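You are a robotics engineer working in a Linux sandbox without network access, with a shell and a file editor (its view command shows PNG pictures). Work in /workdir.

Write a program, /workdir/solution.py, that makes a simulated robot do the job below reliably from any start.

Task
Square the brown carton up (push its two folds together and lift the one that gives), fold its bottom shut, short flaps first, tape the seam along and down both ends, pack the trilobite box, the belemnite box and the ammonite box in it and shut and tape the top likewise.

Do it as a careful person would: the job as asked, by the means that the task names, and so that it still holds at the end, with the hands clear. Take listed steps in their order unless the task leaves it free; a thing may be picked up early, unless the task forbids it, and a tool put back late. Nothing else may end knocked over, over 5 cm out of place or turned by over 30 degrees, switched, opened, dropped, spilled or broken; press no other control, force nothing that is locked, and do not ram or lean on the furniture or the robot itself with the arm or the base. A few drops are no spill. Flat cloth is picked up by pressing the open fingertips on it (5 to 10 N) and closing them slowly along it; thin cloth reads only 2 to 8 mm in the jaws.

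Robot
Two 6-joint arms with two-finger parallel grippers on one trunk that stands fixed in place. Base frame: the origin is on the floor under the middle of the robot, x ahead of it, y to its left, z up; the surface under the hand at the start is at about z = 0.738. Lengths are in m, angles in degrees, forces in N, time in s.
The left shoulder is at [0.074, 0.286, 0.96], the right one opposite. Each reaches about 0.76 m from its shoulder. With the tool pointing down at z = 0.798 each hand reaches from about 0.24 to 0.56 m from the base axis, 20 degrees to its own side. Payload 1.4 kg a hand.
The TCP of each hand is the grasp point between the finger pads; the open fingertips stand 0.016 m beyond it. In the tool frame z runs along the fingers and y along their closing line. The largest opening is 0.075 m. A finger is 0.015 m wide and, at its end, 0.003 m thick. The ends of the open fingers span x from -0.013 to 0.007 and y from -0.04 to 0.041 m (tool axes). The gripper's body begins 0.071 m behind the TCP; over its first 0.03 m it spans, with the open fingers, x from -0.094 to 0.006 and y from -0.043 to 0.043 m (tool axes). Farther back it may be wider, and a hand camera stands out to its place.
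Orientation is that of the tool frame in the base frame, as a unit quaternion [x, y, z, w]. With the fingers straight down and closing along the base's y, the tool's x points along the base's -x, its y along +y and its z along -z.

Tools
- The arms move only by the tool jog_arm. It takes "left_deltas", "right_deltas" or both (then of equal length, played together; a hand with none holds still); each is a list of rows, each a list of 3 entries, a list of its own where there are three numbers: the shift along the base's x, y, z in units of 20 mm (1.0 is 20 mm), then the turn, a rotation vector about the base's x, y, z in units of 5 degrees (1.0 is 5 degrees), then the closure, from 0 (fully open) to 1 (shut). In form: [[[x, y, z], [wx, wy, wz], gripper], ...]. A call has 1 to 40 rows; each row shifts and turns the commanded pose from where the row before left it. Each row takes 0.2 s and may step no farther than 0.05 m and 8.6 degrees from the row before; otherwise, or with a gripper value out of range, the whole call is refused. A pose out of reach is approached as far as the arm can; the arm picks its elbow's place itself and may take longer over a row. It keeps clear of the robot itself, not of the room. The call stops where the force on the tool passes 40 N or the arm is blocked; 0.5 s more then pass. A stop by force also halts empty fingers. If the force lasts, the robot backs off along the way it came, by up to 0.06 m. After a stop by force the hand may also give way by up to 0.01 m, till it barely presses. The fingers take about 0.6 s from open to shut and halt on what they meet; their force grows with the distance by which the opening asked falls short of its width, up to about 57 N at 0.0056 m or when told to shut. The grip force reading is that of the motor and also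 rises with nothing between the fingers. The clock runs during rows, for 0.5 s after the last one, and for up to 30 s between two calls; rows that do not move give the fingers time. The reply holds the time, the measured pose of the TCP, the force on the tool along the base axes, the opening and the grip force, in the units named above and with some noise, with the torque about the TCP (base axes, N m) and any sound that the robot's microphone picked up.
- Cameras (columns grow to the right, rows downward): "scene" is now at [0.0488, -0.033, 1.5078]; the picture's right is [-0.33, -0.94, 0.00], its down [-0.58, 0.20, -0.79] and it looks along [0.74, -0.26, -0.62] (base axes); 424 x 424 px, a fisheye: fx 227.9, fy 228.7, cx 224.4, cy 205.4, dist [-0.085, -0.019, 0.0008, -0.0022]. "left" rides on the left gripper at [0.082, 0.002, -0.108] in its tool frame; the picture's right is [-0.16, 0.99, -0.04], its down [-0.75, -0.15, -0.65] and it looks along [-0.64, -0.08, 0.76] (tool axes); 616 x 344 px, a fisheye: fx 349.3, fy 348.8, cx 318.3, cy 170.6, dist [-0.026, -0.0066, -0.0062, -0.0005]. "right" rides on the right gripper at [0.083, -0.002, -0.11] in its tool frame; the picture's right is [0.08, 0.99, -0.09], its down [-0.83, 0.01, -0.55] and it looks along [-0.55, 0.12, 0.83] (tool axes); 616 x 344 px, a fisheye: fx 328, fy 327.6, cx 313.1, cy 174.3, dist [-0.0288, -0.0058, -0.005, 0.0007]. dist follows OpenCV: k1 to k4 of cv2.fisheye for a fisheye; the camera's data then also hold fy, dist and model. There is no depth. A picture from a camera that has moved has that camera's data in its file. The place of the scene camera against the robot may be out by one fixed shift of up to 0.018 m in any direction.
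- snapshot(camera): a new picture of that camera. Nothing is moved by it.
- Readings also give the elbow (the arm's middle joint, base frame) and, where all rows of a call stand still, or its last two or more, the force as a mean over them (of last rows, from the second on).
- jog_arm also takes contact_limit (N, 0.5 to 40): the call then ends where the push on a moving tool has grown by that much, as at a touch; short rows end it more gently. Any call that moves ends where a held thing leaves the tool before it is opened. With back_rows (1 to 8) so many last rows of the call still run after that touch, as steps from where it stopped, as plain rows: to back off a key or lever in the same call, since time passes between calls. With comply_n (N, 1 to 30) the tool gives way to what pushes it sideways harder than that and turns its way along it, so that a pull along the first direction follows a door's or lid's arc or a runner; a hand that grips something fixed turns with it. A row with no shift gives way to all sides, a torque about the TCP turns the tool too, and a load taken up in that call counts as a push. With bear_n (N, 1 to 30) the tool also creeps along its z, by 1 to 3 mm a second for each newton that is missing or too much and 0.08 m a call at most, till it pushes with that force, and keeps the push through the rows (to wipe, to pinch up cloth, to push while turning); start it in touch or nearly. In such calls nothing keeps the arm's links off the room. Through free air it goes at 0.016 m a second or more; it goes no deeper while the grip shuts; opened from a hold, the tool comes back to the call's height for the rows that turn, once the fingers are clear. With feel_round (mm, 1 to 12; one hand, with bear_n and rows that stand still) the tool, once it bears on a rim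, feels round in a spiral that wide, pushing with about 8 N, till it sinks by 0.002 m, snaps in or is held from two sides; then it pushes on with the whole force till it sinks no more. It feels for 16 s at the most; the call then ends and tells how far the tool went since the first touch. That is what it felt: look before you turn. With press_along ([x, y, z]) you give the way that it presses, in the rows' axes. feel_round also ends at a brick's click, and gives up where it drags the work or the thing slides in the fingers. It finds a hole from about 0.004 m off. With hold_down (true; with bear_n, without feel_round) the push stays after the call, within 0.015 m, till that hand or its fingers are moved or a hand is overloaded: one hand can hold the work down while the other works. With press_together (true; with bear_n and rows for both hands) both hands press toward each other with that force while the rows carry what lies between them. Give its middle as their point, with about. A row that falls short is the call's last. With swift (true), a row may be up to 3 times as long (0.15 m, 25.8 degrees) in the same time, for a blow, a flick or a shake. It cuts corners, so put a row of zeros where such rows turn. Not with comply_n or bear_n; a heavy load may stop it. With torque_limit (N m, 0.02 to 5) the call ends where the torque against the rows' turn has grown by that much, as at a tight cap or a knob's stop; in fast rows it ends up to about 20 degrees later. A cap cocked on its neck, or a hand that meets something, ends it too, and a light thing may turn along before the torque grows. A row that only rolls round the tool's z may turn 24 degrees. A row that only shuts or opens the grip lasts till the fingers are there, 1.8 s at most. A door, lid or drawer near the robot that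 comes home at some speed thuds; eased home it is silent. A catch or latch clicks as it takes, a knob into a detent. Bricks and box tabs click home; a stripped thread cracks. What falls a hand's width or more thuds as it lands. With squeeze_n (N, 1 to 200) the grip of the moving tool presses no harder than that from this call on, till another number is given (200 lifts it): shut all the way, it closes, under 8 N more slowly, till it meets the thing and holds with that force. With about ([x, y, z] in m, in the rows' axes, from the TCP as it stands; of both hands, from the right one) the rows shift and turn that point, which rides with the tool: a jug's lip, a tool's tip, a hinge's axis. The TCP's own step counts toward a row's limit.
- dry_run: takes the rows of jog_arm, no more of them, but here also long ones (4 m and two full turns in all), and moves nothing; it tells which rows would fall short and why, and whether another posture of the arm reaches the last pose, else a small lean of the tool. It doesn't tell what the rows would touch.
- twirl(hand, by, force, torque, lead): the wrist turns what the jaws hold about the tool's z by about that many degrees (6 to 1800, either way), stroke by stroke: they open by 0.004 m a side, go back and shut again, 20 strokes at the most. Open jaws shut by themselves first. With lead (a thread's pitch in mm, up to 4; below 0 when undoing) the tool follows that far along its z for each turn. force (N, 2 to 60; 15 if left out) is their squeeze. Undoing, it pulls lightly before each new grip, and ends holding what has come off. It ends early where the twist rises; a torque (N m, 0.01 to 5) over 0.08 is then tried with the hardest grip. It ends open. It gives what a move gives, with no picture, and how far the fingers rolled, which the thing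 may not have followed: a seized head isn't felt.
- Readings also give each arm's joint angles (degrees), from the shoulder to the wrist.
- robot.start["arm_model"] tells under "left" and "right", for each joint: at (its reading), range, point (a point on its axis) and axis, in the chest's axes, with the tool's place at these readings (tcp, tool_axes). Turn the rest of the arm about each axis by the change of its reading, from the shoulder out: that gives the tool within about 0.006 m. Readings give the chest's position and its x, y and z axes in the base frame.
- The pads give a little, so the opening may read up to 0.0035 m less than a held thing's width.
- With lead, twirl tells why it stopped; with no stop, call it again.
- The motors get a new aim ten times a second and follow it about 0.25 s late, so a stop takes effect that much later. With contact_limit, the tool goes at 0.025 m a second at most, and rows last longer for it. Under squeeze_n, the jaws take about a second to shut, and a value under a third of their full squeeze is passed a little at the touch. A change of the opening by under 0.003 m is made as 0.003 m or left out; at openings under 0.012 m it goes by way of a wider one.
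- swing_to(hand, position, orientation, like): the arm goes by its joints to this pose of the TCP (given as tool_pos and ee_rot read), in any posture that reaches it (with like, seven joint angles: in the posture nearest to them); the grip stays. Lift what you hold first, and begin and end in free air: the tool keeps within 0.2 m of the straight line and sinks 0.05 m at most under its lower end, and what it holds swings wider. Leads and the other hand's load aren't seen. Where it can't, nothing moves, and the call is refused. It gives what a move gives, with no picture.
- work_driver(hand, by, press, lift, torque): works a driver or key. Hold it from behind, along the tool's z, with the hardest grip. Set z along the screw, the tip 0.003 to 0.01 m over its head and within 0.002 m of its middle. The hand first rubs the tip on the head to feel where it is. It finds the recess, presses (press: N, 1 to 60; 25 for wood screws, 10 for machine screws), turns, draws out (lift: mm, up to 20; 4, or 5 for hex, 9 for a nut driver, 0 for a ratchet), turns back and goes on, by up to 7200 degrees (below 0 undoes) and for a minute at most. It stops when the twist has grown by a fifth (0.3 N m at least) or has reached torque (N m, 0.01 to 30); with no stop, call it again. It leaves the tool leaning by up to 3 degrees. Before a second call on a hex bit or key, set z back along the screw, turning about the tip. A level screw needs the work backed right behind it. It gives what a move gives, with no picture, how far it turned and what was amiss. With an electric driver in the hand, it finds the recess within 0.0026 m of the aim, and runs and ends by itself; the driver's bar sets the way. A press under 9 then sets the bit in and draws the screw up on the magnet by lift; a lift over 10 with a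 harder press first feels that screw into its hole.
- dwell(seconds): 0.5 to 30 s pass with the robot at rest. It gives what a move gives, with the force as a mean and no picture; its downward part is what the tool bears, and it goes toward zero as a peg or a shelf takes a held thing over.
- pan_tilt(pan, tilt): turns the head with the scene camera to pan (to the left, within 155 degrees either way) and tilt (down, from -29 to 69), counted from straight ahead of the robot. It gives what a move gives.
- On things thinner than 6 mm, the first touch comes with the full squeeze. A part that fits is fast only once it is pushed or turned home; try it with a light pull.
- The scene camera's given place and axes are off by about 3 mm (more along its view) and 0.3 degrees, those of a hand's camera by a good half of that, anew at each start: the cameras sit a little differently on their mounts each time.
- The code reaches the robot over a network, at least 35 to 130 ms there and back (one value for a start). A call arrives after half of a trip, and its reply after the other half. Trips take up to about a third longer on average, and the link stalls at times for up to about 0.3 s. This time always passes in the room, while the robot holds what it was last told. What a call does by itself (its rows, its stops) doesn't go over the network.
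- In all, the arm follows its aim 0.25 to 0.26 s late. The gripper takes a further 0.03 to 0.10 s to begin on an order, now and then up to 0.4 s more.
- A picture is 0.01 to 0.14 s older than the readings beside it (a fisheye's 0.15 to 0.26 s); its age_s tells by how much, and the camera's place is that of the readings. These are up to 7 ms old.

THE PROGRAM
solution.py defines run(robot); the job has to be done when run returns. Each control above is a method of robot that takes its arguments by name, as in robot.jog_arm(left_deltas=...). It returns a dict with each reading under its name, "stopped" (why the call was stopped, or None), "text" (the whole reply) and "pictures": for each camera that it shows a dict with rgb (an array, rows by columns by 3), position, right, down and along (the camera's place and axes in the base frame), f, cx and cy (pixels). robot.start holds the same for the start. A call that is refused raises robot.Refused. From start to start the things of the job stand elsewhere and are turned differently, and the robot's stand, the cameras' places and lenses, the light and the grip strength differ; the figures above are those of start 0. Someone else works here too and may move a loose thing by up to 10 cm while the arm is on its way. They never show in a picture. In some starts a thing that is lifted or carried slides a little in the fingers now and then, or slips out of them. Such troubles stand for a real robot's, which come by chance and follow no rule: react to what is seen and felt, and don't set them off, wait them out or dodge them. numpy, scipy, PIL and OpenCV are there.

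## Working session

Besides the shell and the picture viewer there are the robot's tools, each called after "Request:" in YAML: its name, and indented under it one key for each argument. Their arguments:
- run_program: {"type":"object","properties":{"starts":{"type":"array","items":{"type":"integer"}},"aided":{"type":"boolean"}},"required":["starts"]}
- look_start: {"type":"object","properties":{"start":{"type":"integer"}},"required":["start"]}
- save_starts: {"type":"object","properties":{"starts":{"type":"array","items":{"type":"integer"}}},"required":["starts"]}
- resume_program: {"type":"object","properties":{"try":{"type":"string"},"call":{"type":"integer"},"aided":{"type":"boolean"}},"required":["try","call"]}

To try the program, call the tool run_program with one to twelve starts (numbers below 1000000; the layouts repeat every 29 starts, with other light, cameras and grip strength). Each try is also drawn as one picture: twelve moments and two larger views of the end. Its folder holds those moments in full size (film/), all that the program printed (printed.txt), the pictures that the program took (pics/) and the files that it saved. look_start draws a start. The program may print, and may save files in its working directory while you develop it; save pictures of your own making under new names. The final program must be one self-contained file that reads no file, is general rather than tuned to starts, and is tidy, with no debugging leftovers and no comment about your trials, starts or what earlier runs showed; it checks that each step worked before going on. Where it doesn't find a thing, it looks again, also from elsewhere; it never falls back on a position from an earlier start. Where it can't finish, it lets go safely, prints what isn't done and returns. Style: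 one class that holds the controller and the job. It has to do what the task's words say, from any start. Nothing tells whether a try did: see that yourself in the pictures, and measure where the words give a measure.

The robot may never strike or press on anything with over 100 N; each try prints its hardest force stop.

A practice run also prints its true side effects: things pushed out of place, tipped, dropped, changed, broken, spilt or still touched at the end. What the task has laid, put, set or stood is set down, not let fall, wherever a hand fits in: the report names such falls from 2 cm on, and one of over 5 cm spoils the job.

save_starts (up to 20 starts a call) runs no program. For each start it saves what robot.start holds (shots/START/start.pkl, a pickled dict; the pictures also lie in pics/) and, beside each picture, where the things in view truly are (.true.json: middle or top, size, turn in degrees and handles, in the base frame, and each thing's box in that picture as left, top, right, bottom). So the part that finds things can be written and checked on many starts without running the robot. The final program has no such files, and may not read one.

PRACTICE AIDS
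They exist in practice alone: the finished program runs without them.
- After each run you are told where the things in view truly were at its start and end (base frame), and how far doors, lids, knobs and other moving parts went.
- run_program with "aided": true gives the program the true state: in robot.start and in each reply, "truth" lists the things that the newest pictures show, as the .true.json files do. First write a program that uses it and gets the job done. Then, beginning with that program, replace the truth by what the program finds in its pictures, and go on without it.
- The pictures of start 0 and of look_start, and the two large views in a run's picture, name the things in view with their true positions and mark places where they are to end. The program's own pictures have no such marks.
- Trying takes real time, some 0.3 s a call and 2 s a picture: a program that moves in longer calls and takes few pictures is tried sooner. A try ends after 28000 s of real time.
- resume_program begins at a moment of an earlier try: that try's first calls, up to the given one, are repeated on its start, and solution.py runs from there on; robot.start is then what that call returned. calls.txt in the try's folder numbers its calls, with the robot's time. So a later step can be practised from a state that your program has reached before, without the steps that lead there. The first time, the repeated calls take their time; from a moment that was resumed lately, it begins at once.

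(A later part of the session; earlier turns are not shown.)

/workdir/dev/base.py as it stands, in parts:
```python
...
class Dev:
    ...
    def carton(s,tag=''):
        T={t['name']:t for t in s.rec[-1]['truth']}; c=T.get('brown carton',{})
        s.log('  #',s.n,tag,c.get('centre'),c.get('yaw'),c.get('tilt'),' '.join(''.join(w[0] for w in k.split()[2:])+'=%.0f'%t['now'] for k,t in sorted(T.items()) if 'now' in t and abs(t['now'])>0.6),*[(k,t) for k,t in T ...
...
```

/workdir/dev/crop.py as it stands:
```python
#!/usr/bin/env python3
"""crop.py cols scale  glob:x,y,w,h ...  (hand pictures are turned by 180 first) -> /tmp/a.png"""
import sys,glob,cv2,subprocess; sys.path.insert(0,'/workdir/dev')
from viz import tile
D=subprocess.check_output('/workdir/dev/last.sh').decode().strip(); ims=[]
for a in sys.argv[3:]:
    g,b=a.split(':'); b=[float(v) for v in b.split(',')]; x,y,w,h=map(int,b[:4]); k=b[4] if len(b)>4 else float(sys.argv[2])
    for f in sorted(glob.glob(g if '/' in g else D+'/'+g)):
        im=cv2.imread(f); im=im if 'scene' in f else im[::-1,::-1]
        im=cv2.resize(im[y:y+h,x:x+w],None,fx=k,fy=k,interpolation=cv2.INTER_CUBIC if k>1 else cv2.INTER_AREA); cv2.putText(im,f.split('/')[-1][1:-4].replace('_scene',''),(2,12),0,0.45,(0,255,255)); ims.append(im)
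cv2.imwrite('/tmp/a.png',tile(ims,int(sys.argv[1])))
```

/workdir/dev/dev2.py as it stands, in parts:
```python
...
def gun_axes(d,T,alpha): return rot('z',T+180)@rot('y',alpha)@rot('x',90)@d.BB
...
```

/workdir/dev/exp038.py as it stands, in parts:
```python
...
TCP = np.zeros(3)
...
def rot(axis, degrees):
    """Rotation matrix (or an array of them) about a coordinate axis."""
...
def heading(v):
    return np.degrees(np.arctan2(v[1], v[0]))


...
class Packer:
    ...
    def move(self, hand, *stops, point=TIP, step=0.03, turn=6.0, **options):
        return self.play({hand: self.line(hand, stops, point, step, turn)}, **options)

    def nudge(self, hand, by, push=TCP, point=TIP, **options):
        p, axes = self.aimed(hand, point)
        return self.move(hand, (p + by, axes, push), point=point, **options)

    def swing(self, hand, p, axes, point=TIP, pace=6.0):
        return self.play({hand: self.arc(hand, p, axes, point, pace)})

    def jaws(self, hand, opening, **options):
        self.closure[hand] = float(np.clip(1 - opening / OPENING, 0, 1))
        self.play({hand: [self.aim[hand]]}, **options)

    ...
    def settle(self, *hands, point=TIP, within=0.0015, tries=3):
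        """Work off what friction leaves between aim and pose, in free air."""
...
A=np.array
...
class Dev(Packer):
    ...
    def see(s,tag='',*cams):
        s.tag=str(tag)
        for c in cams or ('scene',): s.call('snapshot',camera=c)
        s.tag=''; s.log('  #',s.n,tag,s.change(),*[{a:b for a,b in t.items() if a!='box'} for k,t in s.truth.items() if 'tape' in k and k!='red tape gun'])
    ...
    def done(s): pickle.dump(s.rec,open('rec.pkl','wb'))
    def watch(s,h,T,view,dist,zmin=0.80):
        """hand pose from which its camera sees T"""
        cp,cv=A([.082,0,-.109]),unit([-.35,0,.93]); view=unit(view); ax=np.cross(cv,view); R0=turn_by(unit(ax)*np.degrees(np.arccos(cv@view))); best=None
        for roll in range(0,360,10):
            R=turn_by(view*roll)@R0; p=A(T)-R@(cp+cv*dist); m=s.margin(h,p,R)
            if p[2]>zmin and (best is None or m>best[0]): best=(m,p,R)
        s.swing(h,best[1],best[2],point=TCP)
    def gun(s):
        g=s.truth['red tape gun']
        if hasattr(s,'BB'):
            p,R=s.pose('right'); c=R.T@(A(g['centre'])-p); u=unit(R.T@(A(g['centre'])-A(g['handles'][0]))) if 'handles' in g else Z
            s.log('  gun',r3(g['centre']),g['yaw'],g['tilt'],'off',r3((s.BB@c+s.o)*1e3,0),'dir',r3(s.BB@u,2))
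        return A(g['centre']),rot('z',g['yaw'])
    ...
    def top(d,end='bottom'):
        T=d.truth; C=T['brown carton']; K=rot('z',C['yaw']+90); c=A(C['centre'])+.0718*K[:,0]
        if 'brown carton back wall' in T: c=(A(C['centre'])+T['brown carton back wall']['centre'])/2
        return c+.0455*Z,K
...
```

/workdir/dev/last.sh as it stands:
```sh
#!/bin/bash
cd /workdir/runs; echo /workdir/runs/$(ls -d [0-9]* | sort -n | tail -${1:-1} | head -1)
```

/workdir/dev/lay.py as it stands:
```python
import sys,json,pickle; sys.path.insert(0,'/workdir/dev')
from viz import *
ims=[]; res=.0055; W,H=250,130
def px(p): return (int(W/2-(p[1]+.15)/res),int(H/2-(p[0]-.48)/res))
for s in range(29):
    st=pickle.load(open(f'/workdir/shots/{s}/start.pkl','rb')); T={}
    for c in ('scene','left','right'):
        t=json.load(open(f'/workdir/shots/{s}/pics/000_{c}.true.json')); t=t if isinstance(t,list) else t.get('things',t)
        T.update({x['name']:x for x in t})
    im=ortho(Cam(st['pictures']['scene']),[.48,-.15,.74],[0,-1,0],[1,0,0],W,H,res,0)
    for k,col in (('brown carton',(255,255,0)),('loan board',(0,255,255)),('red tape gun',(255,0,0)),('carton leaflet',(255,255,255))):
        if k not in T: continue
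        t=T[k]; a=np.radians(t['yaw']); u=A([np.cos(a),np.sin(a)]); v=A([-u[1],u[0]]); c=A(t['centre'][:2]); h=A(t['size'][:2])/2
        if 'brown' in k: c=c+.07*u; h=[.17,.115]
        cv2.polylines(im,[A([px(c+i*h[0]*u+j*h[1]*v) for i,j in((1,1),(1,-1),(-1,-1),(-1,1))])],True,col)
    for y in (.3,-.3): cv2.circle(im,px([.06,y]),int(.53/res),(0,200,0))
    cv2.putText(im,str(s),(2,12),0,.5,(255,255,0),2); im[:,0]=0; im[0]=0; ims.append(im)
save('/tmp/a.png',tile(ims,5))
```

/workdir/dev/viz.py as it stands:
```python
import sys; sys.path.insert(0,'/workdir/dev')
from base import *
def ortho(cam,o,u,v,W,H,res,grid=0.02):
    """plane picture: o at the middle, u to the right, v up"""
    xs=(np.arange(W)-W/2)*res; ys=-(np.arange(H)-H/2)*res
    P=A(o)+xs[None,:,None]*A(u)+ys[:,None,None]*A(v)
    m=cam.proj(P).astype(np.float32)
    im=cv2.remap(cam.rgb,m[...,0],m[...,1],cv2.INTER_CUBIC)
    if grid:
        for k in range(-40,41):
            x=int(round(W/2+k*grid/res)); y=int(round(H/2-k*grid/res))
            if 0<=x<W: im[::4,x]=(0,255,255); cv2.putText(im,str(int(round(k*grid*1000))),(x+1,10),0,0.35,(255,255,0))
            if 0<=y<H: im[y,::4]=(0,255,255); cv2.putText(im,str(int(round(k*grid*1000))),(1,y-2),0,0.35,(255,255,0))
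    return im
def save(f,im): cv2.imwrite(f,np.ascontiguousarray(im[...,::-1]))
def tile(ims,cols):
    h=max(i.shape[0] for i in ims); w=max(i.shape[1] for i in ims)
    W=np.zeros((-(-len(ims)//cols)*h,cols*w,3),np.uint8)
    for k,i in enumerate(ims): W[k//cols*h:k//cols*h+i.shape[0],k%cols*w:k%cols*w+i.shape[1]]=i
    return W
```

```bash
cd /workdir
cat dev/exp038.py; for r in 027 029 031 032 040; do echo "--- $r"; sed -n '/^def run/,$p' runs/${r}*/solution.py; done
```

```text
import cv2
import numpy as np
from scipy.optimize import least_squares

# The arms: lengths in m, angles in degrees, torques in N m.
SIDE = {"left": -1.0, "right": 1.0}
MATE = {"left": "right", "right": "left"}
UPPER_ARM, FOREARM, WRIST = 0.264, np.array([0.245, 0.0, 0.06]), 0.074
HAND = np.array([0.044, 0.0, 0.1663])
JOINT_LOW = np.array([-120, -40, 28, -85, 8, -116.0])
JOINT_HIGH = np.array([120, 112, 170, 85, 172, 116.0])
COMPLIANCE = np.array([0.72, 0.72, 0.72, 5.7, 5.7, 5.7])
FLEX = np.array([0.0, 0.06, 0.15, 0.45, 0.9, 0.9])
FRICTION = np.array([0.45, 1.1, 0.75, 0.75, 0.8, 0.6])
TIP = np.array([-0.003, 0.0, 0.016])
TCP = np.zeros(3)
OPENING = 0.075
X, Y, Z = np.eye(3)


def rot(axis, degrees):
    """Rotation matrix (or an array of them) about a coordinate axis."""
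    c, s = np.cos(np.radians(degrees)), np.sin(np.radians(degrees))
    i = "xyz".index(axis)
    j, k = (i + 1) % 3, (i + 2) % 3
    m = np.zeros(np.shape(degrees) + (3, 3))
    m[..., i, i], m[..., j, j], m[..., k, k], m[..., j, k], m[..., k, j] = 1, c, c, -s, s
    return m


DOWN = rot("y", 180)


def turn_by(vector):
    return cv2.Rodrigues(np.radians(np.asarray(vector, float)))[0]


def turn_of(matrix):
    return np.degrees(cv2.Rodrigues(matrix)[0].ravel())


def from_quaternion(q):
    length = np.linalg.norm(q[:3]) + 1e-12
    return turn_by(np.asarray(q[:3]) / length * np.degrees(2 * np.arctan2(length, q[3])))


def unit(v):
    return np.asarray(v, float) / np.linalg.norm(v, axis=-1, keepdims=True)


def wrap(degrees, period=360):
    return (degrees + period / 2) % period - period / 2


def heading(v):
    return np.degrees(np.arctan2(v[1], v[0]))


def shoulder(hand):
    return np.array([0.06, -0.3 * SIDE[hand], 0.96])


def inverse(hand, p, axes):
    """Joint angles for tool poses."""
    side, fore = SIDE[hand], np.linalg.norm(FOREARM)
    w = p - axes @ HAND - shoulder(hand)
    yaw = np.degrees(np.arctan2(w[..., 1], w[..., 0]))
    m = rot("z", -yaw) @ axes @ rot("y", -90)
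    pitch = np.arctan2(-m[..., 2, 0], m[..., 0, 0])
    r = np.hypot(w[..., 0], w[..., 1]) - 0.02 - WRIST * np.cos(pitch)
    z = w[..., 2] + WRIST * np.sin(pitch)
    cosine = (r * r + z * z - UPPER_ARM ** 2 - fore ** 2) / (2 * UPPER_ARM * fore)
    bend = np.arccos(np.clip(cosine, -1, 1))
    lift = np.degrees(np.arctan2(r, z) - np.arctan2(fore * np.sin(bend), UPPER_ARM + fore * np.cos(bend)))
    elbow = np.degrees(bend + np.arctan2(FOREARM[2], FOREARM[0]))
    return np.stack([side * yaw, lift, elbow, np.degrees(pitch) - lift - elbow + 90,
                     90 - side * np.degrees(np.arcsin(np.clip(m[..., 1, 0], -1, 1))),
                     side * np.degrees(np.arctan2(-m[..., 1, 2], m[..., 1, 1]))], -1)


def forward(hand, q):
    """Tool position and axes, with a point on each joint and its axis."""
    side = SIDE[hand]
    plane = rot("z", side * q[0])
    wrist = plane @ rot("y", q[1] + q[2] + q[3] - 90)
    axes = wrist @ rot("z", -side * (q[4] - 90)) @ rot("x", side * q[5]) @ rot("y", 90)
    points = np.cumsum([shoulder(hand), 0.02 * plane[:, 0], plane @ rot("y", q[1]) @ Z * UPPER_ARM,
                        plane @ rot("y", q[1] + q[2] - 90) @ FOREARM, WRIST * wrist[:, 0], TCP], 0)
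    hinges = np.array([side * Z, plane[:, 1], plane[:, 1], plane[:, 1], -side * wrist[:, 2], side * axes[:, 2]])
    return points[-1] + axes @ HAND, axes, points, hinges


def joint_margin(q):
    return np.minimum(q - JOINT_LOW, JOINT_HIGH - q).min(-1)


# Balls (x, y, z, radius in mm, tool axes) that fill a finger and the rest of a hand.
FINGER_BALLS = np.array([[-9, 1, 12, 3], [3, 1, 12, 3], [-22, 3, -5, 6], [1, 3, -5, 6], [-38, 7, -25, 10],
                         [-20, 7, -25, 10], [-2, 7, -25, 10], [-52, 11, -43, 13], [-28, 11, -43, 13],
                         [-4, 11, -43, 13], [-83, 12, -56, 12]]) / 1000
HAND_BALLS = np.array([[x, y, -76, 15] for x in (-81, -44, -7) for y in (-31, 0, 31)]
                      + [[-44, 0, z, 31] for z in (-110, -140, -170)]
                      + [[10, 0, -120, 12], [45, 0, -120, 12], [85, -8, -120, 21], [85, 8, -120, 21]]) / 1000
STAND = (np.array([0.0, 0.0, 0.828]), np.eye(3), np.array([0.175, 0.46, 0.028]))


def arm_balls(hand, p, axes, opening=0.0):
    """Centres and radii of balls that fill the hand and the forearm in these poses; the fingertips come first."""
    q = inverse(hand, p, axes)
    finger = FINGER_BALLS + [0, opening / 2, 0, 0]
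    balls = np.vstack([np.stack([finger, finger * [1, -1, 1, 1]], 1).reshape(-1, 4), HAND_BALLS])
    plane = rot("z", SIDE[hand] * q[..., 0])
    link = plane @ rot("y", q[..., 1:4].sum(-1) - 90)
    knuckle = p - axes @ HAND
    wrist = knuckle - WRIST * link[..., 0]
    elbow = shoulder(hand) + 0.02 * plane[..., 0] + (plane @ rot("y", q[..., 1]))[..., 2] * UPPER_ARM
    arm = np.stack([knuckle + 0.06 * link[..., 2]] + [wrist + (elbow - wrist) * k for k in (0, 0.25, 0.5, 0.75, 1)], -2)
    return (np.concatenate([p[..., None, :] + balls[:, :3] @ np.swapaxes(axes, -1, -2), arm], -2),
            np.r_[balls[:, 3], [0.04] * 6])


def box_distance(points, box):
    centre, axes, half = box
    d = np.abs((points - centre) @ axes) - half
    return np.linalg.norm(np.maximum(d, 0), axis=-1) + np.minimum(d.max(-1), 0)


# A spread of the tool's orientations, from straight down to level.
STANCES = np.array([rot("z", way) @ rot("y", lean) @ rot("z", roll - way) @ DOWN for lean in range(0, 91, 8)
                    for way in np.arange(0, 360, 360 / int(1 + 40 * np.sin(np.radians(lean))))
                    for roll in range(0, 360, 15)])


class Packer:
    def __init__(self, robot):
        self.robot = robot
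        self.reading = robot.start
        self.offset = {hand: np.zeros(6) for hand in SIDE}
        self.shift = {hand: np.zeros(3) for hand in SIDE}
        self.load = {hand: (0.0, TCP) for hand in SIDE}
        self.closure = {hand: 0.0 for hand in SIDE}
        self.obstacles = {"stand": STAND}
        self.sent, self.goal, self.slack, self.aim = {}, {}, {}, {}
        for hand in SIDE:
            self.resync(hand)

    # ------------------------------------------------------------------ motion

    def call(self, name, **arguments):
        reply = getattr(self.robot, name)(**arguments)
        if "left_tool_pos" in reply:
            self.reading = reply
        return reply

    def joints(self, hand):
        return np.delete(np.array(self.reading[hand + "_joint angles"], float), 2)

    def width(self, hand):
        return self.reading[hand + "_grip_width"]

    def torques(self, hand, q, push=TCP, point=TIP):
        """Joint torques from the arm's own weight, and from its load and its push at a point of the tool."""
        p, axes, points, hinges = forward(hand, q)
        centres = np.array([points[1:3].mean(0), points[2:4].mean(0), points[4], points[4] + 0.035 * axes[:, 2],
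                            p + axes @ [-0.04, 0, -0.09]])
        weights = np.triu(np.ones((6, 6)))[:, 1:] * [12.8, 9.8, 4.4, 3.4, 7.4]
        own = np.cross(weights @ centres - weights.sum(1)[:, None] * points, -Z)
        weight, centre = self.load[hand]
        outer = np.cross(p + axes @ centre - points, -weight * Z) - np.cross(p + axes @ point - points, push)
        return (own * hinges).sum(1), (outer * hinges).sum(1)

    def true_pose(self, hand, q):
        p, axes = forward(hand, q + self.offset[hand] + FLEX * sum(self.torques(hand, q)))[:2]
        return p + self.shift[hand], axes

    def pose(self, hand, point=TCP):
        """Where a point of the tool truly is, and the tool's axes."""
        p, axes = self.true_pose(hand, self.joints(hand))
        return p + axes @ point, axes

    def aimed(self, hand, point=TCP):
        p, axes = self.aim[hand][:2]
        return p + axes @ point, axes

    def resync(self, hand):
        self.sent[hand] = np.array(self.reading[hand + "_tool_pos"]), from_quaternion(self.reading[hand + "_ee_rot"])
        self.goal[hand], self.slack[hand] = self.joints(hand), np.zeros(6)
        self.aim[hand] = (*self.pose(hand), np.zeros(3), TIP)

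    def margin(self, hand, p, axes, point=TCP):
        """Degrees left to the nearest joint limit in these poses."""
        return joint_margin(inverse(hand, p - axes @ point - self.shift[hand], axes) - self.offset[hand])

    def balls(self, hand, p, axes, opening=0.0):
        centres, radii = arm_balls(hand, p - self.shift[hand], axes, opening)
        return centres + self.shift[hand], radii

    def gaps(self, hand, p, axes, point=TCP, opening=0.0, other=None, work=()):
        """Room between the arm in these poses and each obstacle, the other arm, and the work that the fingertips may touch."""
        centres, radii = self.balls(hand, p - axes @ point, axes, opening)
        room = {name: (box_distance(centres, box) - radii).min(-1) for name, box in self.obstacles.items()}
        for i, box in enumerate(work):
            room[i] = (box_distance(centres[..., 8:, :], box) - radii[8:]).min(-1)
        mate = MATE[hand]
        if other is not False:
            theirs, sizes = self.balls(mate, *(other or self.aim[mate])[:2], self.width(mate))
            apart = (centres ** 2).sum(-1)[..., None] - 2 * centres @ theirs.T + (theirs ** 2).sum(-1)
            room["arm"] = (np.sqrt(np.abs(apart)) - radii[:, None] - sizes).min((-1, -2))
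        return room

    def ease(self, hand, p, axes, point=TIP, **more):
        """How comfortable poses are: below 0 they can't be taken, at 1 there is room to spare."""
        ease = np.minimum(self.margin(hand, p, axes, point) / 15, 1)
        able = ease > -0.5
        if able.any():
            p = np.broadcast_to(p, axes.shape[:-1])
            room = np.min(list(self.gaps(hand, p[able], axes[able], point, **more).values()), 0)
            ease[able] = np.minimum(ease[able], room / 0.025)
        ease[~able] -= 5
        return ease

    def wanted_joints(self, hand, aim):
        """The readings that belong to an aim, and how far the motors give under its forces."""
        q = inverse(hand, aim[0] - self.shift[hand], aim[1])
        own, outer = self.torques(hand, q, *aim[2:])
        return q - self.offset[hand] - FLEX * (own + outer), COMPLIANCE * outer

    def line(self, hand, stops, point=TIP, step=0.03, turn=6.0, start=None):
        """Aims, one per row, that lead a point of the tool straight through (position, axes[, push]) stops."""
        aims = [start or self.aim[hand]]
        for stop in stops:
            p0, axes0, push0 = aims[-1][:3]
            p0 = p0 + axes0 @ point
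            spin = turn_of(stop[1] @ axes0.T)
            push = stop[2] if len(stop) > 2 else TCP
            count = int(max(np.linalg.norm(stop[0] - p0) / step, np.linalg.norm(spin) / turn,
                            np.linalg.norm(push - push0) / 3) - 1e-6) + 1
            for t in np.arange(1, count + 1) / count:
                axes = turn_by(spin * t) @ axes0
                aims.append((p0 + (stop[0] - p0) * t - axes @ point, axes, push0 + (push - push0) * t, point))
        return aims[1:]

    def arc(self, hand, p, axes, point=TIP, pace=6.0):
        """Aims that lead to a pose by evenly turning joints, with a soft start and end."""
        q0 = inverse(hand, self.aim[hand][0] - self.shift[hand], self.aim[hand][1])
        q1 = inverse(hand, p - axes @ point - self.shift[hand], axes)
        count = int(np.abs((q1 - q0) * [1.3, 1.3, 1, 1, 1, 0.9]).max() / pace) + 2
        t = np.arange(1, count + 1) / count
        poses = [forward(hand, q0 + (q1 - q0) * k)[:2] for k in t - np.sin(2 * np.pi * t) / 14]
        return [(p + self.shift[hand], axes, TCP, point) for p, axes in poses]

    def command(self, hand, aim):
        """The pose to send for an aim: past it by what the joints give and by their friction."""
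        q, give = self.wanted_joints(hand, aim)
        goal = q - give
        change = goal - self.goal[hand]
        self.slack[hand] += np.minimum(np.abs(change) / 0.25, 1) * (np.sign(change) * FRICTION - self.slack[hand])
        self.goal[hand], self.aim[hand] = goal, aim
        return forward(hand, np.clip(goal + self.slack[hand], JOINT_LOW, JOINT_HIGH))[:2]

    def play(self, paths, **options):
        """Run the hands' aims together; False if the robot stopped short."""
        rows = {hand: [] for hand in paths}
        for i in range(max(map(len, paths.values()))):
            steps = {}
            for hand, path in paths.items():
                p, axes = self.command(hand, path[min(i, len(path) - 1)])
                steps[hand] = (p - self.sent[hand][0]) / 0.02, turn_of(axes @ self.sent[hand][1].T) / 5
                self.sent[hand] = p, axes
            parts = int(max(max(np.linalg.norm(d) / 2.45, np.linalg.norm(w) / 1.69) for d, w in steps.values())) + 1
            for hand, (d, w) in steps.items():
                rows[hand] += [[(d / parts).tolist(), (w / parts).tolist(), float(self.closure[hand])]] * parts
        for i in range(0, len(rows[hand]), 40):
            reply = self.call("jog_arm", **{hand + "_deltas": rows[hand][i:i + 40] for hand in paths}, **options)
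            if reply["stopped"] or any("out of reach" in key for key in reply):
                for hand in paths:
                    self.resync(hand)
                return False
        return True

    def move(self, hand, *stops, point=TIP, step=0.03, turn=6.0, **options):
        return self.play({hand: self.line(hand, stops, point, step, turn)}, **options)

    def nudge(self, hand, by, push=TCP, point=TIP, **options):
        p, axes = self.aimed(hand, point)
        return self.move(hand, (p + by, axes, push), point=point, **options)

    def swing(self, hand, p, axes, point=TIP, pace=6.0):
        return self.play({hand: self.arc(hand, p, axes, point, pace)})

    def jaws(self, hand, opening, **options):
        self.closure[hand] = float(np.clip(1 - opening / OPENING, 0, 1))
        self.play({hand: [self.aim[hand]]}, **options)

    def miss(self, hand, point=TIP):
        return self.pose(hand, point)[0] - self.aimed(hand, point)[0]

    def settle(self, *hands, point=TIP, within=0.0015, tries=3):
        """Work off what friction leaves between aim and pose, in free air."""
        for _ in range(tries):
            late = [hand for hand in hands if np.linalg.norm(self.miss(hand, point)) > within]
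            if not late:
                return
            for hand in late:
                error = self.wanted_joints(hand, self.aim[hand])[0] - self.joints(hand)
                slack = self.slack[hand]
                onward = np.where(error * slack > 0, slack + error * [1, 1, 1, 0.6, 0.6, 0.6], np.sign(error) * FRICTION * 0.8)
                self.slack[hand] = np.where(np.abs(error) > [0.1, 0.1, 0.12, 0.2, 0.2, 0.4], np.clip(onward, -3, 3), slack)
            self.play({hand: [self.aim[hand]] for hand in late})



import pickle, glob, time
A=np.array
def r3(v,n=3): return str(np.round(np.asarray(v,float),n).tolist()).replace('.0,',',').replace('.0]',']').replace(', ',',').replace('-0,','0,').replace('-0]','0]')
< truncated 30 characters >24,4.69,-0.11,0,21.82,1.66,-4.79],'right':[-0.08,-0.52,-0.54,0.96,-0.19,0,4.95,0.05,1.36]},
     17:{'left':[0.7,-0.44,-0.66,-3.81,1.35,0,-14.71,-2.37,3.67],'right':[0.04,-0.23,-0.9,3.25,0.99,0,12.61,4.4,-0.32]}}
class Dev(Packer):
    def __init__(s,robot,run=None,n=None):
        s.n=0; s.truth={}; s.quiet=False; s.strict=True; s.ignore=set()
        super().__init__(robot)
        if run: s.__dict__.update(pickle.load(open(glob.glob(f'/workdir/runs/{run}*/state_{n}.pkl')[0],'rb')))
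        s.logf=open('log.txt','w'); s.rec=[]; s.tag=''
        for t in robot.start.get('truth') or []: s.truth[t['name']]=t
    def log(s,*a): print(*a,file=s.logf,flush=True)
    def call(s,name,**a):
        r=super().call(name,**a); s.n+=1
        for t in r.get('truth') or []: s.truth[t['name']]=t
        if name=='snapshot':
            c=a['camera']; d=r['pictures'][c]
            s.rec.append(dict(n=s.n,cam=c,tag=s.tag,pic=d,truth=dict(s.truth),q={h:s.joints(h) for h in SIDE},w={h:s.width(h) for h in SIDE},pose={h:s.pose(h) for h in SIDE},reading={k:v for k,v in s.reading.items() if k not in('pictures','text','truth')}))
            cv2.imwrite(f'v{s.n:03d}_{c}{"_"+s.tag if s.tag else ""}.png',d['rgb'][...,::-1])
        if name=='jog_arm':
            ex=' '.join(k[:24]+':'+str(v)[:60] for k,v in r.items() if not k.startswith(('left_','right_','chest','head','left joints','right joints')) and k not in('t','text','truth','pictures','stopped') and v and 'so far' not in k)
            s.extra=('STOP '+r['stopped'][10:110] if r['stopped'] else '')+ex
        return r
    def play(s,paths,**o):
        aims={h:p[-1] for h,p in paths.items()}; m={h:min(s.margin(h,a[0],a[1]) for a in p) for h,p in paths.items()}
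        for k,t in s.truth.items():
            if 'centre' in t and 'size' in t and 'brown' not in k and not(k=='red tape gun' and s.load['right'][0]) and k not in s.ignore: s.obstacles[k]=(A(t['centre']),rot('z',t['yaw']),A(t['size'])/2)
            else: s.obstacles.pop(k,0)
        warn={}; N=max(map(len,paths.values()))
        for i in list(range(0,N,2))+[N-1]:
            now={h:p[min(i,len(p)-1)] for h,p in paths.items()}
            for h,a in now.items():
                for k,g in s.gaps(h,a[0],a[1],opening=(1-s.closure[h])*.075,other=now.get('left' if h=='right' else 'right')).items():
                    if g<.004: warn[h[0]+':'+k]=min(warn.get(h[0]+':'+k,9),round(g*1e3))
        pre={h:(s.joints(h),s.goal[h].copy()) for h in paths}
        ok=super().play(paths,**o)
        if ok:
            with open('fric.txt','a') as ff:
                for h in paths: print(int(SIDE[h]),N,s.load[h][0],np.linalg.norm(s.aim[h][2]).round(1),*np.r_[s.joints(h)-pre[h][0],s.goal[h]-pre[h][1],s.slack[h],s.joints(h)-s.goal[h]].round(2),file=ff)
        if warn: s.extra+=' NEAR '+str(warn)
        s.extra+=s.change()
        s.log(('.' if s.quiet and not s.extra else '')+str(s.n),f"t{s.reading['t']:.0f}",' | '.join(f"{h[0]} {r3(s.pose(h,a[3])[0]*1e3,0)} e{r3((s.pose(h,a[3])[0]-a[0]-a[1]@a[3])*1e3,0)} F{r3(s.reading[h+'_ft_force'],0)} w{s.width(h)*1e3:.0f} q{r3(s.joints(h),0)}"+(f' MARGIN{m[h]:.0f}' if m[h]<0 else '') for h,a in aims.items()),s.extra)
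        if not ok and s.strict and 'contact_limit' not in o: s.see('fail','scene',*paths); s.done(); raise RuntimeError('stopped')
        return ok
    def cal(s,st):
        for h in SIDE: s.offset[h]=A(CAL[st][h][:6]); s.shift[h]=A(CAL[st][h][6:])/1e3; s.aim[h]=(*s.pose(h),np.zeros(3),TIP)
    def see(s,tag='',*cams):
        s.tag=str(tag)
        for c in cams or ('scene',): s.call('snapshot',camera=c)
        s.tag=''; s.log('  #',s.n,tag,s.change(),*[{a:b for a,b in t.items() if a!='box'} for k,t in s.truth.items() if 'tape' in k and k!='red tape gun'])
    def change(s):
        T=s.truth; c=T.get('brown carton')
        if not c: return ''
        now={'C':r3(np.r_[A(c['centre'])*1e3,c['yaw'],c['tilt']],0),**{''.join(w[0] for w in k.split()[2:]):'%.0f'%(t['now']+1e-3) for k,t in T.items() if 'now' in t and 'back wall' not in k and 'right wall' not in k}}
        now={k:v.replace('-0','0') for k,v in now.items()}; old=getattr(s,'shown',now); s.shown=now
        return ''.join(f' {k}={v}' for k,v in now.items() if old.get(k,'0')!=v)
    def tell(s,tag=''):
        T=s.truth; c=T.get('brown carton',{})
        s.log('  #',s.n,tag,r3(c.get('centre',[0])),c.get('yaw'),c.get('tilt'),' '.join(''.join(w[0] for w in k.split()[2:])+'=%.0f'%t['now'] for k,t in sorted(T.items()) if 'now' in t and abs(t['now'])>0.6 and 'back wall' not in k and 'right wall' not in k),*[{a:b for a,b in t.items() if a!='box'} for k,t in T.items() if 'tape' in k and k!='red tape gun'])
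    def mark(s,name=''):
        s.call('dwell',seconds=0.5); pickle.dump({k:v for k,v in s.__dict__.items() if k not in('robot','reading','logf','rec')},open(f'state_{s.n}.pkl','wb')); s.log('MARK',name,s.n)
    def done(s): pickle.dump(s.rec,open('rec.pkl','wb'))
    def watch(s,h,T,view,dist,zmin=0.80):
        """hand pose from which its camera sees T"""
        cp,cv=A([.082,0,-.109]),unit([-.35,0,.93]); view=unit(view); ax=np.cross(cv,view); R0=turn_by(unit(ax)*np.degrees(np.arccos(cv@view))); best=None
        for roll in range(0,360,10):
            R=turn_by(view*roll)@R0; p=A(T)-R@(cp+cv*dist); m=s.margin(h,p,R)
            if p[2]>zmin and (best is None or m>best[0]): best=(m,p,R)
        s.swing(h,best[1],best[2],point=TCP)
    def gun(s):
        g=s.truth['red tape gun']
        if hasattr(s,'BB'):
            p,R=s.pose('right'); c=R.T@(A(g['centre'])-p); u=unit(R.T@(A(g['centre'])-A(g['handles'][0]))) if 'handles' in g else Z
            s.log('  gun',r3(g['centre']),g['yaw'],g['tilt'],'off',r3((s.BB@c+s.o)*1e3,0),'dir',r3(s.BB@u,2))
        return A(g['centre']),rot('z',g['yaw'])
    def get_gun(d):
        h='right'; CG=A([.03,0,0]); d.quiet=True
        d.call('pan_tilt',pan=-35,tilt=58); d.see(); c,G=d.gun()
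        def take(c,G,u,B):
            R=G@B; o=A([u,-.0175,-.005]); p=c+G@o
            d.swing(h,p+.07*Z,R,TCP); d.move(h,(p,R),point=TCP,step=.012); d.settle(h); d.jaws(h,0)
            d.load[h]=(4.5,B.T@(CG-o)); return o
        BA=rot('y',-12)@DOWN; o=take(c,G,-.062,BA)
        d.nudge(h,.02*Z,step=.006)
        G2=rot('z',45); c2=c+[0,-.02,0]
        d.move(h,(c2+.02*Z,G2@BA),(c2,G2@BA),point=BA.T@-o,step=.006,turn=4)
        d.load[h]=(0,TCP); d.nudge(h,0*Z); d.jaws(h,.06); d.nudge(h,.09*Z); d.see('turned'); c,G=d.gun()
        BB=rot('y',-5)@DOWN@rot('z',180); o=take(c,G,-.045,BB)
        d.o,d.BB=o,BB; d.roller=BB.T@(A([.141,-.05,0])-o); d.gun()
        d.nudge(h,.12*Z,step=.01); d.see('up'); d.gun(); d.quiet=False
    def top(d,end='bottom'):
        T=d.truth; C=T['brown carton']; K=rot('z',C['yaw']+90); c=A(C['centre'])+.0718*K[:,0]
        if 'brown carton back wall' in T: c=(A(C['centre'])+T['brown carton back wall']['centre'])/2
        return c+.0455*Z,K
def flap_point(c,K,n,ang,rad,out=0.0):
    """n outward normal in carton axes (x short axis, y long axis)"""
    N=K@A(n,float); H=c+N*(.07 if n[0] else .1)-Z*(0 if n[0] else .0035); a=np.radians(ang)
    e=np.cos(a)*Z-np.sin(a)*N; o=np.cos(a)*N+np.sin(a)*Z
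    return H+rad*e+out*o,np.stack([np.cross(e,o),e,o],1)
def panels(c,K,angs):
    B=[]
    for n,ang in zip((Y,-Y,-X,X),angs):
        half=.1 if n[0] else .07
        B.append((*flap_point(c,K,n,ang,.035,.002),A([half-.004,.035,.002]))); B.append((*flap_point(c,K,n,0,-.08,.002),A([half,.08,.002])))
    return B
FLANKS=[(A([-.777,0,.629]),A([-.025,0,.001])),(A([0,.94,.34]),A([-.01,.009,-.003])),(A([0,-.94,.34]),A([-.01,-.009,-.003]))]
def plan_fold(d,c,K,i,angs,hands=('right',),inward=25,tol=18,offs=(0,),upto=(0,45,75)):
    n=(Y,-Y,-X,X)[i]; N=K@n; want=-np.cos(np.radians(inward))*Z-np.sin(np.radians(inward))*N; best=None
    for h in hands:
      for o in offs:
        for k,(nk,ck) in enumerate(FLANKS):
            off=np.degrees(np.arccos(np.clip(STANCES@nk@want,-1,1))); along=unit(A([-.01,0,.016])-ck)
            ok=(off<tol)&(np.abs(STANCES@along@N)>.55); S=STANCES[ok]; O=o*K[:,int(i>1)]
            if not len(S): continue
            e=np.min([d.ease(h,flap_point(c,K,n,a,.07,.003)[0]+O,S,ck,other=None if a<50 else False,work=[b for j,b in enumerate(panels(c,K,angs)) if j!=2*i]) for a in upto],0)
            j=np.argmax(e-off[ok]/40)
            if best is None or e[j]-off[ok][j]/40>best[0]: best=(e[j]-off[ok][j]/40,h,k,S[j],O,e[j],off[ok][j],o)
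    d.log('!',i,best[1:3],r3(best[5:],2),r3(best[3][:,2],2),r3(best[3][:,0],2)); return best[1:5]
def run(robot):
    d=Dev(robot,'036',99); l,r='left','right'; d.strict=False
    c,K=d.top()
    R=K@rot('y',-3)@rot('x',32)@rot('z',-90)@DOWN; tip=A([-.012,0,.016])
    P=lambda a:flap_point(c,K,Y,a,.052,.004)[0]-.012*K[:,0]
    d.swing(r,P(58)+.09*Z,R,tip); d.move(r,(P(58)+.015*Z,R),*[(P(a),R,-(a-50)/10*Z) for a in range(64,107,6)],point=tip,step=.015); d.see('shorts','scene',r)
    h,k,R,O=plan_fold(d,c,K,3,[90,90,0,0],(l,),15,25,(.04,.06,.08),(0,38,85)); ck=FLANKS[k][1]; N=K@X
    P=lambda a:flap_point(c,K,X,a,.07,.003)[0]+O
    d.swing(h,P(0)+.045*Z+.03*Y,R,ck); d.move(h,(P(0)+.008*Z+.003*N,R),point=ck,step=.01); d.see('pre',h)
    d.move(h,*[(P(a),R,-10*Z-1.5*N) for a in (8,15,22,30,38)],point=ck); d.see(38,'scene',h)
    d.nudge(r,.1*Z,step=.015); d.nudge(r,[-.06,-.15,.02]); d.see('out')
    d.move(h,*[(P(a),R,-7*Z) for a in range(45,91,7)],point=ck); d.see(90,'scene',h)
    d.move(h,*[(P(a),R) for a in range(80,35,-10)],(P(40)+.05*Z,R),point=ck); d.see('rel')
    d.mark()
    c,K=d.top(); h,k,R,O=plan_fold(d,c,K,2,[90,90,0,45],(l,),5,25,(0,.04),(0,38,85)); ck=FLANKS[k][1]; N=K@-X
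    P=lambda a:flap_point(c,K,-X,a,.07,.003)[0]+O
    d.swing(h,P(0)+.045*Z,R,ck); d.move(h,(P(0)+.008*Z+.003*N,R),point=ck,step=.01)
    d.move(h,*[(P(a),R,-10*Z-1.5*N) for a in (8,15,22,30,38)],*[(P(a),R,-7*Z) for a in range(45,91,7)],point=ck); d.see(90,'scene',h)
    d.move(h,*[(P(a),R) for a in range(80,35,-10)],(P(40)+.05*Z,R),point=ck); d.see('rel')
    d.mark(); d.done()
--- 027
def run(robot):
    d=Dev(robot,'024',12); l,r='left','right'; d.strict=False
    T=0.747; tl,tr=36,27
    W=lambda:d.truth['brown carton left wall']['now']
    for zl,zr in ((.003,.008),(.003,.010),(.005,.009),(.002,.007),(.004,.011),(.004,.007),(.006,.012)):
        C=d.truth['brown carton']; Rc=rot('z',C['yaw']+90); s=-Rc[:,1]; f=Rc[:,0]
        L=A(C['centre'])-0.1*s-.0*f; L[2]=T
        RL=Rc@rot('x',-tl)@DOWN; RR=Rc@rot('x',tr)@DOWN
        def both(kl,zl,kr,zr,F=0,P=0,step=.004): return d.play({l:d.line(l,[(L+kl*s+zl*Z,RL,F*s-P*Z)],step=step),r:d.line(r,[(L+(.34-kr)*s+zr*Z,RR,-F*s)],step=step)})
        both(-.008,zl,-.008,zr); d.settle(l,r,within=.001,tries=2)
        both(.0,zl,.0,zr,4); d.see('touch',l,r)
        for F,z in ((12,.01),(22,.02),(30,.02)):
            if np.linalg.norm(d.miss(r)-d.miss(l))>.035 or W()>6: break
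            both(.0,zl,.0,zr+z,F,2); d.log('!',zl,zr,F,W(),d.truth['brown carton']['tilt'],r3(d.miss(l)*1e3,0),r3(d.miss(r)*1e3,0))
        d.see('end',l,r)
        if W()>2.5: break
        both(0,zl,0,zr,3); both(-.01,zl+.002,-.01,zr+.002); d.see()
    d.mark(); d.done()
--- 029
def run(robot):
    d=Dev(robot,'028',39); l,r='left','right'; d.strict=False
    T=0.747; tl,tr=34,27
    W=lambda:d.truth['brown carton left wall']['now']
    Rc=rot('z',-101+90); s=-Rc[:,1]; f=Rc[:,0]
    L=d.aimed(l,TIP)[0]; B=L+.2*s
    RL=Rc@rot('x',-tl)@DOWN; RR=Rc@rot('x',tr)@DOWN
    u=lambda th:np.cos(np.radians(th))*s+np.sin(np.radians(th))*Z
    def go(ths,Fs,rad=.14):
        d.play({l:d.line(l,[(L,RL,F*s) for F in Fs]),r:d.line(r,[(B+rad*u(th),RR,-F*unit(B+.14*u(th)-L)) for th,F in zip(ths,Fs)])})
    go(np.arange(55,81,5),[4]*6); d.see(80,'scene',r)
    for th in (85,90,95,100,105):
        go([th-2.5,th],[4,4]); d.log('!',th,W(),d.truth['brown carton']['tilt'],d.reading.get('sound'))
        if W()>97: break
    d.see('sq','scene',r); d.mark()
    d.nudge(r,.03*u(10),step=.005); d.see('rel','scene',r); d.log('!',W())
    d.nudge(r,.03*u(0),step=.005); d.see('rel2','scene',r); d.log('!',W())
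    d.call('dwell',seconds=5); d.see('wait'); d.log('!',W())
    d.mark(); d.done()
--- 031
def run(robot):
    d=Dev(robot,'030',56); l,r='left','right'; d.strict=False
    T=0.747
    W=lambda:d.truth['brown carton left wall']['now']
    C=d.truth['brown carton']; Rc=rot('z',C['yaw']+90); s=-Rc[:,1]; f=Rc[:,0]
    B=A(C['centre'])+0.1*s; B[2]=T+.004
    u=lambda th:np.cos(np.radians(th))*s+np.sin(np.radians(th))*Z
    RR=d.aimed(r)[1]
    d.move(r,*[(B+.14*u(th),RR,-2.5*Z+.8*s) for th in (137,140,143,146)]); d.see('over')
    B=A(d.truth['brown carton']['centre'])+0.1*s; B[2]=T+.004
    d.move(r,*[(B+.14*u(th),RR,-1.5*Z) for th in range(140,95,-8)]); d.nudge(r,.04*Z,step=.01); d.see('rel'); d.log('!',W()); d.mark()
    C=d.truth['brown carton']; Rc=rot('z',C['yaw']+90); s=-Rc[:,1]; f=Rc[:,0]
    M=A(C['centre'])+.072*Z-.028*f
    def R(h,pitch): return Rc@rot('y',pitch)@rot('z',-SIDE[h]*-20)@rot('x',SIDE[h]*35)@DOWN
    def both(M,gap,F,pitch=0,step=.01): d.play({h:d.line(h,[(M+SIDE[h]*(.1035+gap)*s,R(h,pitch),-SIDE[h]*F*s)],step=step) for h in SIDE})
    d.play({h:d.arc(h,M+SIDE[h]*.125*s+.13*Z,R(h,-20)) for h in SIDE})
    both(M,.015,0,-20,.02); both(M,0,3.5,-20); d.see('grip'); d.mark()
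    both(M+.06*Z,0,3.5,-20); d.see('60')
    both(M+.12*Z,0,3.5,-20); d.see('120')
    both(M+.12*Z,0,3.5,15); d.see('pitch')
    both(M+.12*Z,0,2,15); d.see('2N')
    d.mark(); d.done()
--- 032
def run(robot):
    d=Dev(robot,'031',62); l,r='left','right'; d.strict=False
    T=0.747
    C=d.truth['brown carton']; Rc=rot('z',C['yaw']+90); s=-Rc[:,1]; f=Rc[:,0]; y0=C['yaw']+90
    M=A(C['centre'])+.072*Z-.028*f+.004*s
    def both(M,yaw,gap,F,pitch=0,step=.01,lean=40):
        Rc=rot('z',yaw); s=-Rc[:,1]
        d.play({h:d.line(h,[(M+SIDE[h]*(.1035+gap)*s,Rc@rot('y',pitch)@rot('z',SIDE[h]*20)@rot('x',SIDE[h]*lean)@DOWN,-SIDE[h]*F*s+.4*Z*(F>0))],step=step,turn=4) for h in SIDE})
    d.play({h:d.arc(h,M+SIDE[h]*.125*s+.13*Z,Rc@rot('y',-35)@rot('z',SIDE[h]*20)@rot('x',SIDE[h]*40)@DOWN) for h in SIDE})
    both(M,y0,.02,0,-55,.02); both(M,y0,0,3,-55); d.see('grip')
    both(M+.1*Z+.04*X,y0,0,3,-55); d.see('100')
    M2=A([.45,-.2,T+.175])
    both(M2,0,0,3,-22); d.see('pitch')
    both(M2-.024*Z,0,0,3,-22,.004); d.see('down')
    both(M2-.024*Z,0,.03,0,-22,.005); d.see('free')
    d.mark(); d.done()
--- 040
def run(robot):
    d=Dev(robot,'038',126); l,r='left','right'
    c,K=d.top()
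    RH=K@rot('z',20)@rot('x',-55)@rot('z',-90)@DOWN; tip=A([0,0,.016]); d.closure[l]=.12
    d.move(l,(c+.07*K[:,1]+.11*Z,d.aimed(l)[1]),(c+.07*K[:,1]+.11*Z,RH),point=tip)
    d.closure[r]=0
    d.get_gun(); d.mark()
    d.call('pan_tilt',pan=-20,tilt=58)
    d.move(l,(c+.07*K[:,1]+.055*Z,RH),point=tip,step=.01); d.settle(l)
    d.move(l,(c+.07*K[:,1]+.004*Z,RH,-18*Z),point=tip,step=.006); d.see('held','scene',l)
    d.mark(); d.done()
```

```bash
cd /workdir && sed -i -n '/^def run/,$p' dev/exp038.py && cat <<'EOF' | dev/mk2.sh
def run(robot):
    d=Dev(robot,'041',165); l,r='left','right'; d.strict=False
    c,K=d.top(); T=heading(K[:,1]); a=K[:,1]; ro=d.roller+d.BB.T@[-.009,.003,0]
    P=lambda y,z,x=0:c+y*a+z*Z+x*K[:,0]
    G=lambda al:gun_axes(d,T,al)
    def go(*st,step=.005): d.move(r,*[(P(y,z),G(al),F) for y,z,al,F in st],point=ro,step=step,turn=3)
    go((-.125,-.05,90,0*a)); d.settle(r,point=ro,within=.003)
    go((-.116,-.05,90,6.5*a)); go((-.116,-.025,90,6.5*a)); go((-.116,0,90,6.5*a))
    go((-.116,0,90,0*a),(-.116,.025,90,0*a),(-.094,.025,85,0*a)); d.settle(r,point=ro,within=.003)
    go((-.094,.016,85,-7*Z)); d.see('t0',l); d.gun()
    go((0.02,.016,85,-7*Z+a),step=.01); d.see('t1',l); d.gun()
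    go((0.02,.016,85,0*Z),(0.02,.03,85,0*Z),(-.03,.13,85,0*Z),step=.02)
    d.nudge(l,.0*Z); d.nudge(l,.04*Z+.03*a); d.nudge(l,.04*Z+.2*a)
    G2=rot('z',45); c2=A([.42,-.55,.776]); pt=d.BB.T@(A([-.009,.003,0])-d.o)
    d.swing(r,c2+.12*Z,G2@d.BB,pt,pace=4); d.move(r,(c2+.02*Z,G2@d.BB),point=pt,step=.015); d.see('low'); d.gun()
    d.move(r,(c2,G2@d.BB),point=pt,step=.005); d.load[r]=(0,TCP); d.nudge(r,0*Z); d.jaws(r,.06); d.nudge(r,.12*Z); d.see('down'); d.gun()
    box=[(c-.08*Z,K,A([.07,.1,.08]))]; d.closure[r]=0
    d.watch(r,P(-.09,-.01),[.2,.7,-.7],.22,work=box); d.see('wall',r,'scene')
    d.done()
EOF
python3 dev/fake.py 041 165
```

```text
! watch [0.63,10.95] [0.465,-0.355,0.931]
187 t214 r [509,-274,907] w75 q[-34,38,103,48,16,76]  NEAR {'r:red tape gun': 1}
```

Request:
resume_program:
  try: "041_start17"
  call: 165
  aided: true

```text
start 17: the program ran to its end; ended at 262 s after 26 calls; force stops 0; side effects: none; picture: runs/047_start17/film.png
truly, at the start (base frame, m): brown carton middle [0.4, -0.171, 0.749], turned -100.0 degrees; trilobite box middle [0.297, 0.035, 0.773], turned 91.0 degrees; brown carton inside top [0.361, -0.163, 0.821], turned -100.0 degrees; belemnite box middle [0.461, 0.043, 0.773], turned -99.0 degrees; ammonite box middle [0.377, 0.035, 0.773], turned 169.0 degrees; brown carton front bottom flap middle [0.32, -0.156, 0.749], turned to 0.0 degrees (shut 90.0, open 0.0); brown carton left bottom flap middle [0.329, -0.127, 0.755], turned to 0.0 degrees (shut 90.0, open 0.0); brown carton back bottom flap middle [0.295, -0.294, 0.758], turned to 0.0 degrees (shut 90.0, open 0.0); brown carton left wall middle [0.405, -0.141, 0.755], turned to 2.0 degrees (shut 90.0, open 0.0); brown carton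 back wall middle [0.375, -0.308, 0.758], turned to 178.0 degrees (shut 90.0, open 0.0); brown carton front top flap middle [0.48, -0.185, 0.749], turned to 0.0 degrees (shut 90.0, open 0.0); brown carton left top flap middle [0.481, -0.155, 0.755], turned to 0.0 degrees (shut 90.0, open 0.0); brown carton back top flap middle [0.455, -0.323, 0.758], turned to 0.0 degrees (shut 90.0, open 0.0); loan board middle [0.377, 0.035, 0.753], turned 90.0 degrees; carton leaflet middle [0.721, -0.25, 0.88], turned -82.0 degrees; red tape gun middle [0.407, -0.552, 0.776], turned -6.0 degrees
truly, at the end (base frame, m): brown carton middle [0.437, -0.143, 0.864], turned -88.0 degrees; trilobite box middle [0.297, 0.035, 0.773], turned 91.0 degrees; brown carton inside top [0.509, -0.14, 0.903], turned -88.0 degrees; belemnite box middle [0.461, 0.043, 0.773], turned -99.0 degrees; ammonite box middle [0.377, 0.035, 0.773], turned 169.0 degrees; brown carton right bottom flap middle [0.511, -0.206, 0.906], turned to 89.7 degrees (shut 90.0, open 0.0); brown carton right wall middle [0.513, -0.242, 0.864], turned to 89.9 degrees (shut 90.0, open 0.0); brown carton front bottom flap middle [0.473, -0.141, 0.91], turned to 89.9 degrees (shut 90.0, open 0.0); brown carton back bottom flap middle [0.545, -0.139, 0.91], turned to 89.8 degrees (shut 90.0, open 0.0); brown carton right top flap middle [0.513, -0.242, 0.786], turned to 0.0 degrees (shut 90.0, open 0.0); brown carton left wall middle [0.506, -0.038, 0.864], turned to 89.9 degrees (shut 90.0, open 0.0); brown carton left bottom flap middle [0.507, -0.074, 0.906], turned to 89.7 degrees (shut 90.0, open 0.0); brown carton back wall middle [0.581, -0.138, 0.864], turned to 90.1 degrees (shut 90.0, open 0.0); brown carton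 front top flap middle [0.437, -0.143, 0.783], turned to -0.5 degrees (shut 90.0, open 0.0); brown carton left top flap middle [0.506, -0.039, 0.786], turned to 1.3 degrees (shut 90.0, open 0.0); carton leaflet middle [0.721, -0.25, 0.88], turned -82.0 degrees
truly, parts that move: brown carton front bottom flap turns from 90 (shut) to 0 (open) degrees: 0 at the start, 0 to 90.3 on the way, 89.9 at the end; brown carton left bottom flap turns from 90 (shut) to 0 (open) degrees: 0 at the start, 0 to 90 on the way, 89.7 at the end; brown carton back bottom flap turns from 90 (shut) to 0 (open) degrees: 0 at the start, 0 to 89.8 on the way, 89.8 at the end; brown carton left wall turns from 90 (shut) to 0 (open) degrees: 2 at the start, 2 to 89.9 on the way, 89.9 at the end; brown carton back wall turns from 90 (shut) to 0 (open) degrees: 178 at the start, 90.1 to 178 on the way, 90.1 at the end; brown carton front top flap turns from 90 (shut) to 0 (open) degrees: 0 at the start, -0.6 to 0.5 on the way, -0.5 at the end; brown carton left top flap turns from 90 (shut) to 0 (open) degrees: 0 at the start, 0 to 1.3 on the way, 1.3 at the end; brown carton back top flap turns from 90 (shut) to 0 (open) degrees: 0 at the start, 0 to 0 on the way, 0 at the end
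```

```bash
cd /workdir && dev/lg | grep -v '#'; python3 dev/crop.py 2 1 'v*right_wall.png:0,0,616,344' 'v*scene_wall.png:110,110,280,172,2'
```

```text
166 t217 r [509,-313,858] e[-1,0,-1] F[-1,2,-2] w22 
167 t218 r [507,-293,859] e[-2,11,0] F[4,-8,-3] w22  C=[436,-190,864,-88,90]
168 t220 r [506,-291,882] e[-4,13,-2] F[1,-8,-9] w22 heard:rip C=[436,-189,864,-88,90] ftf=1
169 t222 r [506,-289,907] e[-4,15,-2] F[0,-6,-7] w22 heard:rip C=[436,-188,865,-88,90] bbf=87
170 t225 r [508,-278,933] e[-1,4,-2] F[2,-1,-6] w22  C=[437,-190,864,-88,90] bbf=88
171 t226 r [509,-285,933] e[-1,-3,-2] F[1,0,-6] w22 
172 t226 r [511,-282,937] e[1,0,2] F[0,-2,-8] w22 
173 t228 r [458,-297,862] e[-52,-15,-63] F[0,-2,-5] w22 heard:rip bbf=90
  gun [0.486,-0.329,0.996] -138.0 78 off [1,4,1] dir [0.98,0.22,-0.01]
175 t231 r [447,-247,860] e[-60,-79,-65] F[-4,-10,-3] w22 heard:snap C=[436,-143,864,-88,90] ftf=0
  gun [0.482,-0.26,1.005] -124.0 79 off [-7,8,-2] dir [0.97,0.22,-0.04]
177 t234 r [516,-219,1048] e[8,-1,8] F[-3,0,-7] w22  C=[437,-143,864,-88,90] ftf=-1
178 t236 l [502,-129,923] e[-2,-9,7] F[0,0,0] w66  ftf=0
179 t237 l [508,-89,958] e[5,1,2] F[4,-2,1] w66 
180 t239 l [504,116,995] e[4,7,-1] F[0,-1,-2] w66 
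181 t246 r [418,-552,897] e[-2,-2,1] F[-4,4,-5] w22 
182 t248 r [417,-551,798] e[-3,-1,2] F[0,0,-2] w22 
  gun [0.426,-0.547,0.797] 46.0 1 off [1,-1,-1] dir [0.98,0.21,0]
184 t249 r [417,-552,779] e[-3,-2,3] F[0,0,-3] w22 
185 t250 r [407,-594,757] e[-1,-3,3] F[1,2,2] w22  NEAR {'r:red tape gun': -33}
186 t251 r [407,-594,758] e[-1,-3,3] F[0,-1,0] w60  NEAR {'r:red tape gun': -34}
187 t253 r [410,-598,874] e[2,-7,-1] F[0,0,-1] w60  NEAR {'r:red tape gun': -20}
  gun [0.427,-0.547,0.776] 46.0 0 off [2,9,-118] dir [0.98,0.2,0.01]
! watch [1,2.53] [0.486,-0.31,0.985]
189 t262 r [507,-276,898] e[-2,2,-2] F[3,-1,0] w75 
```

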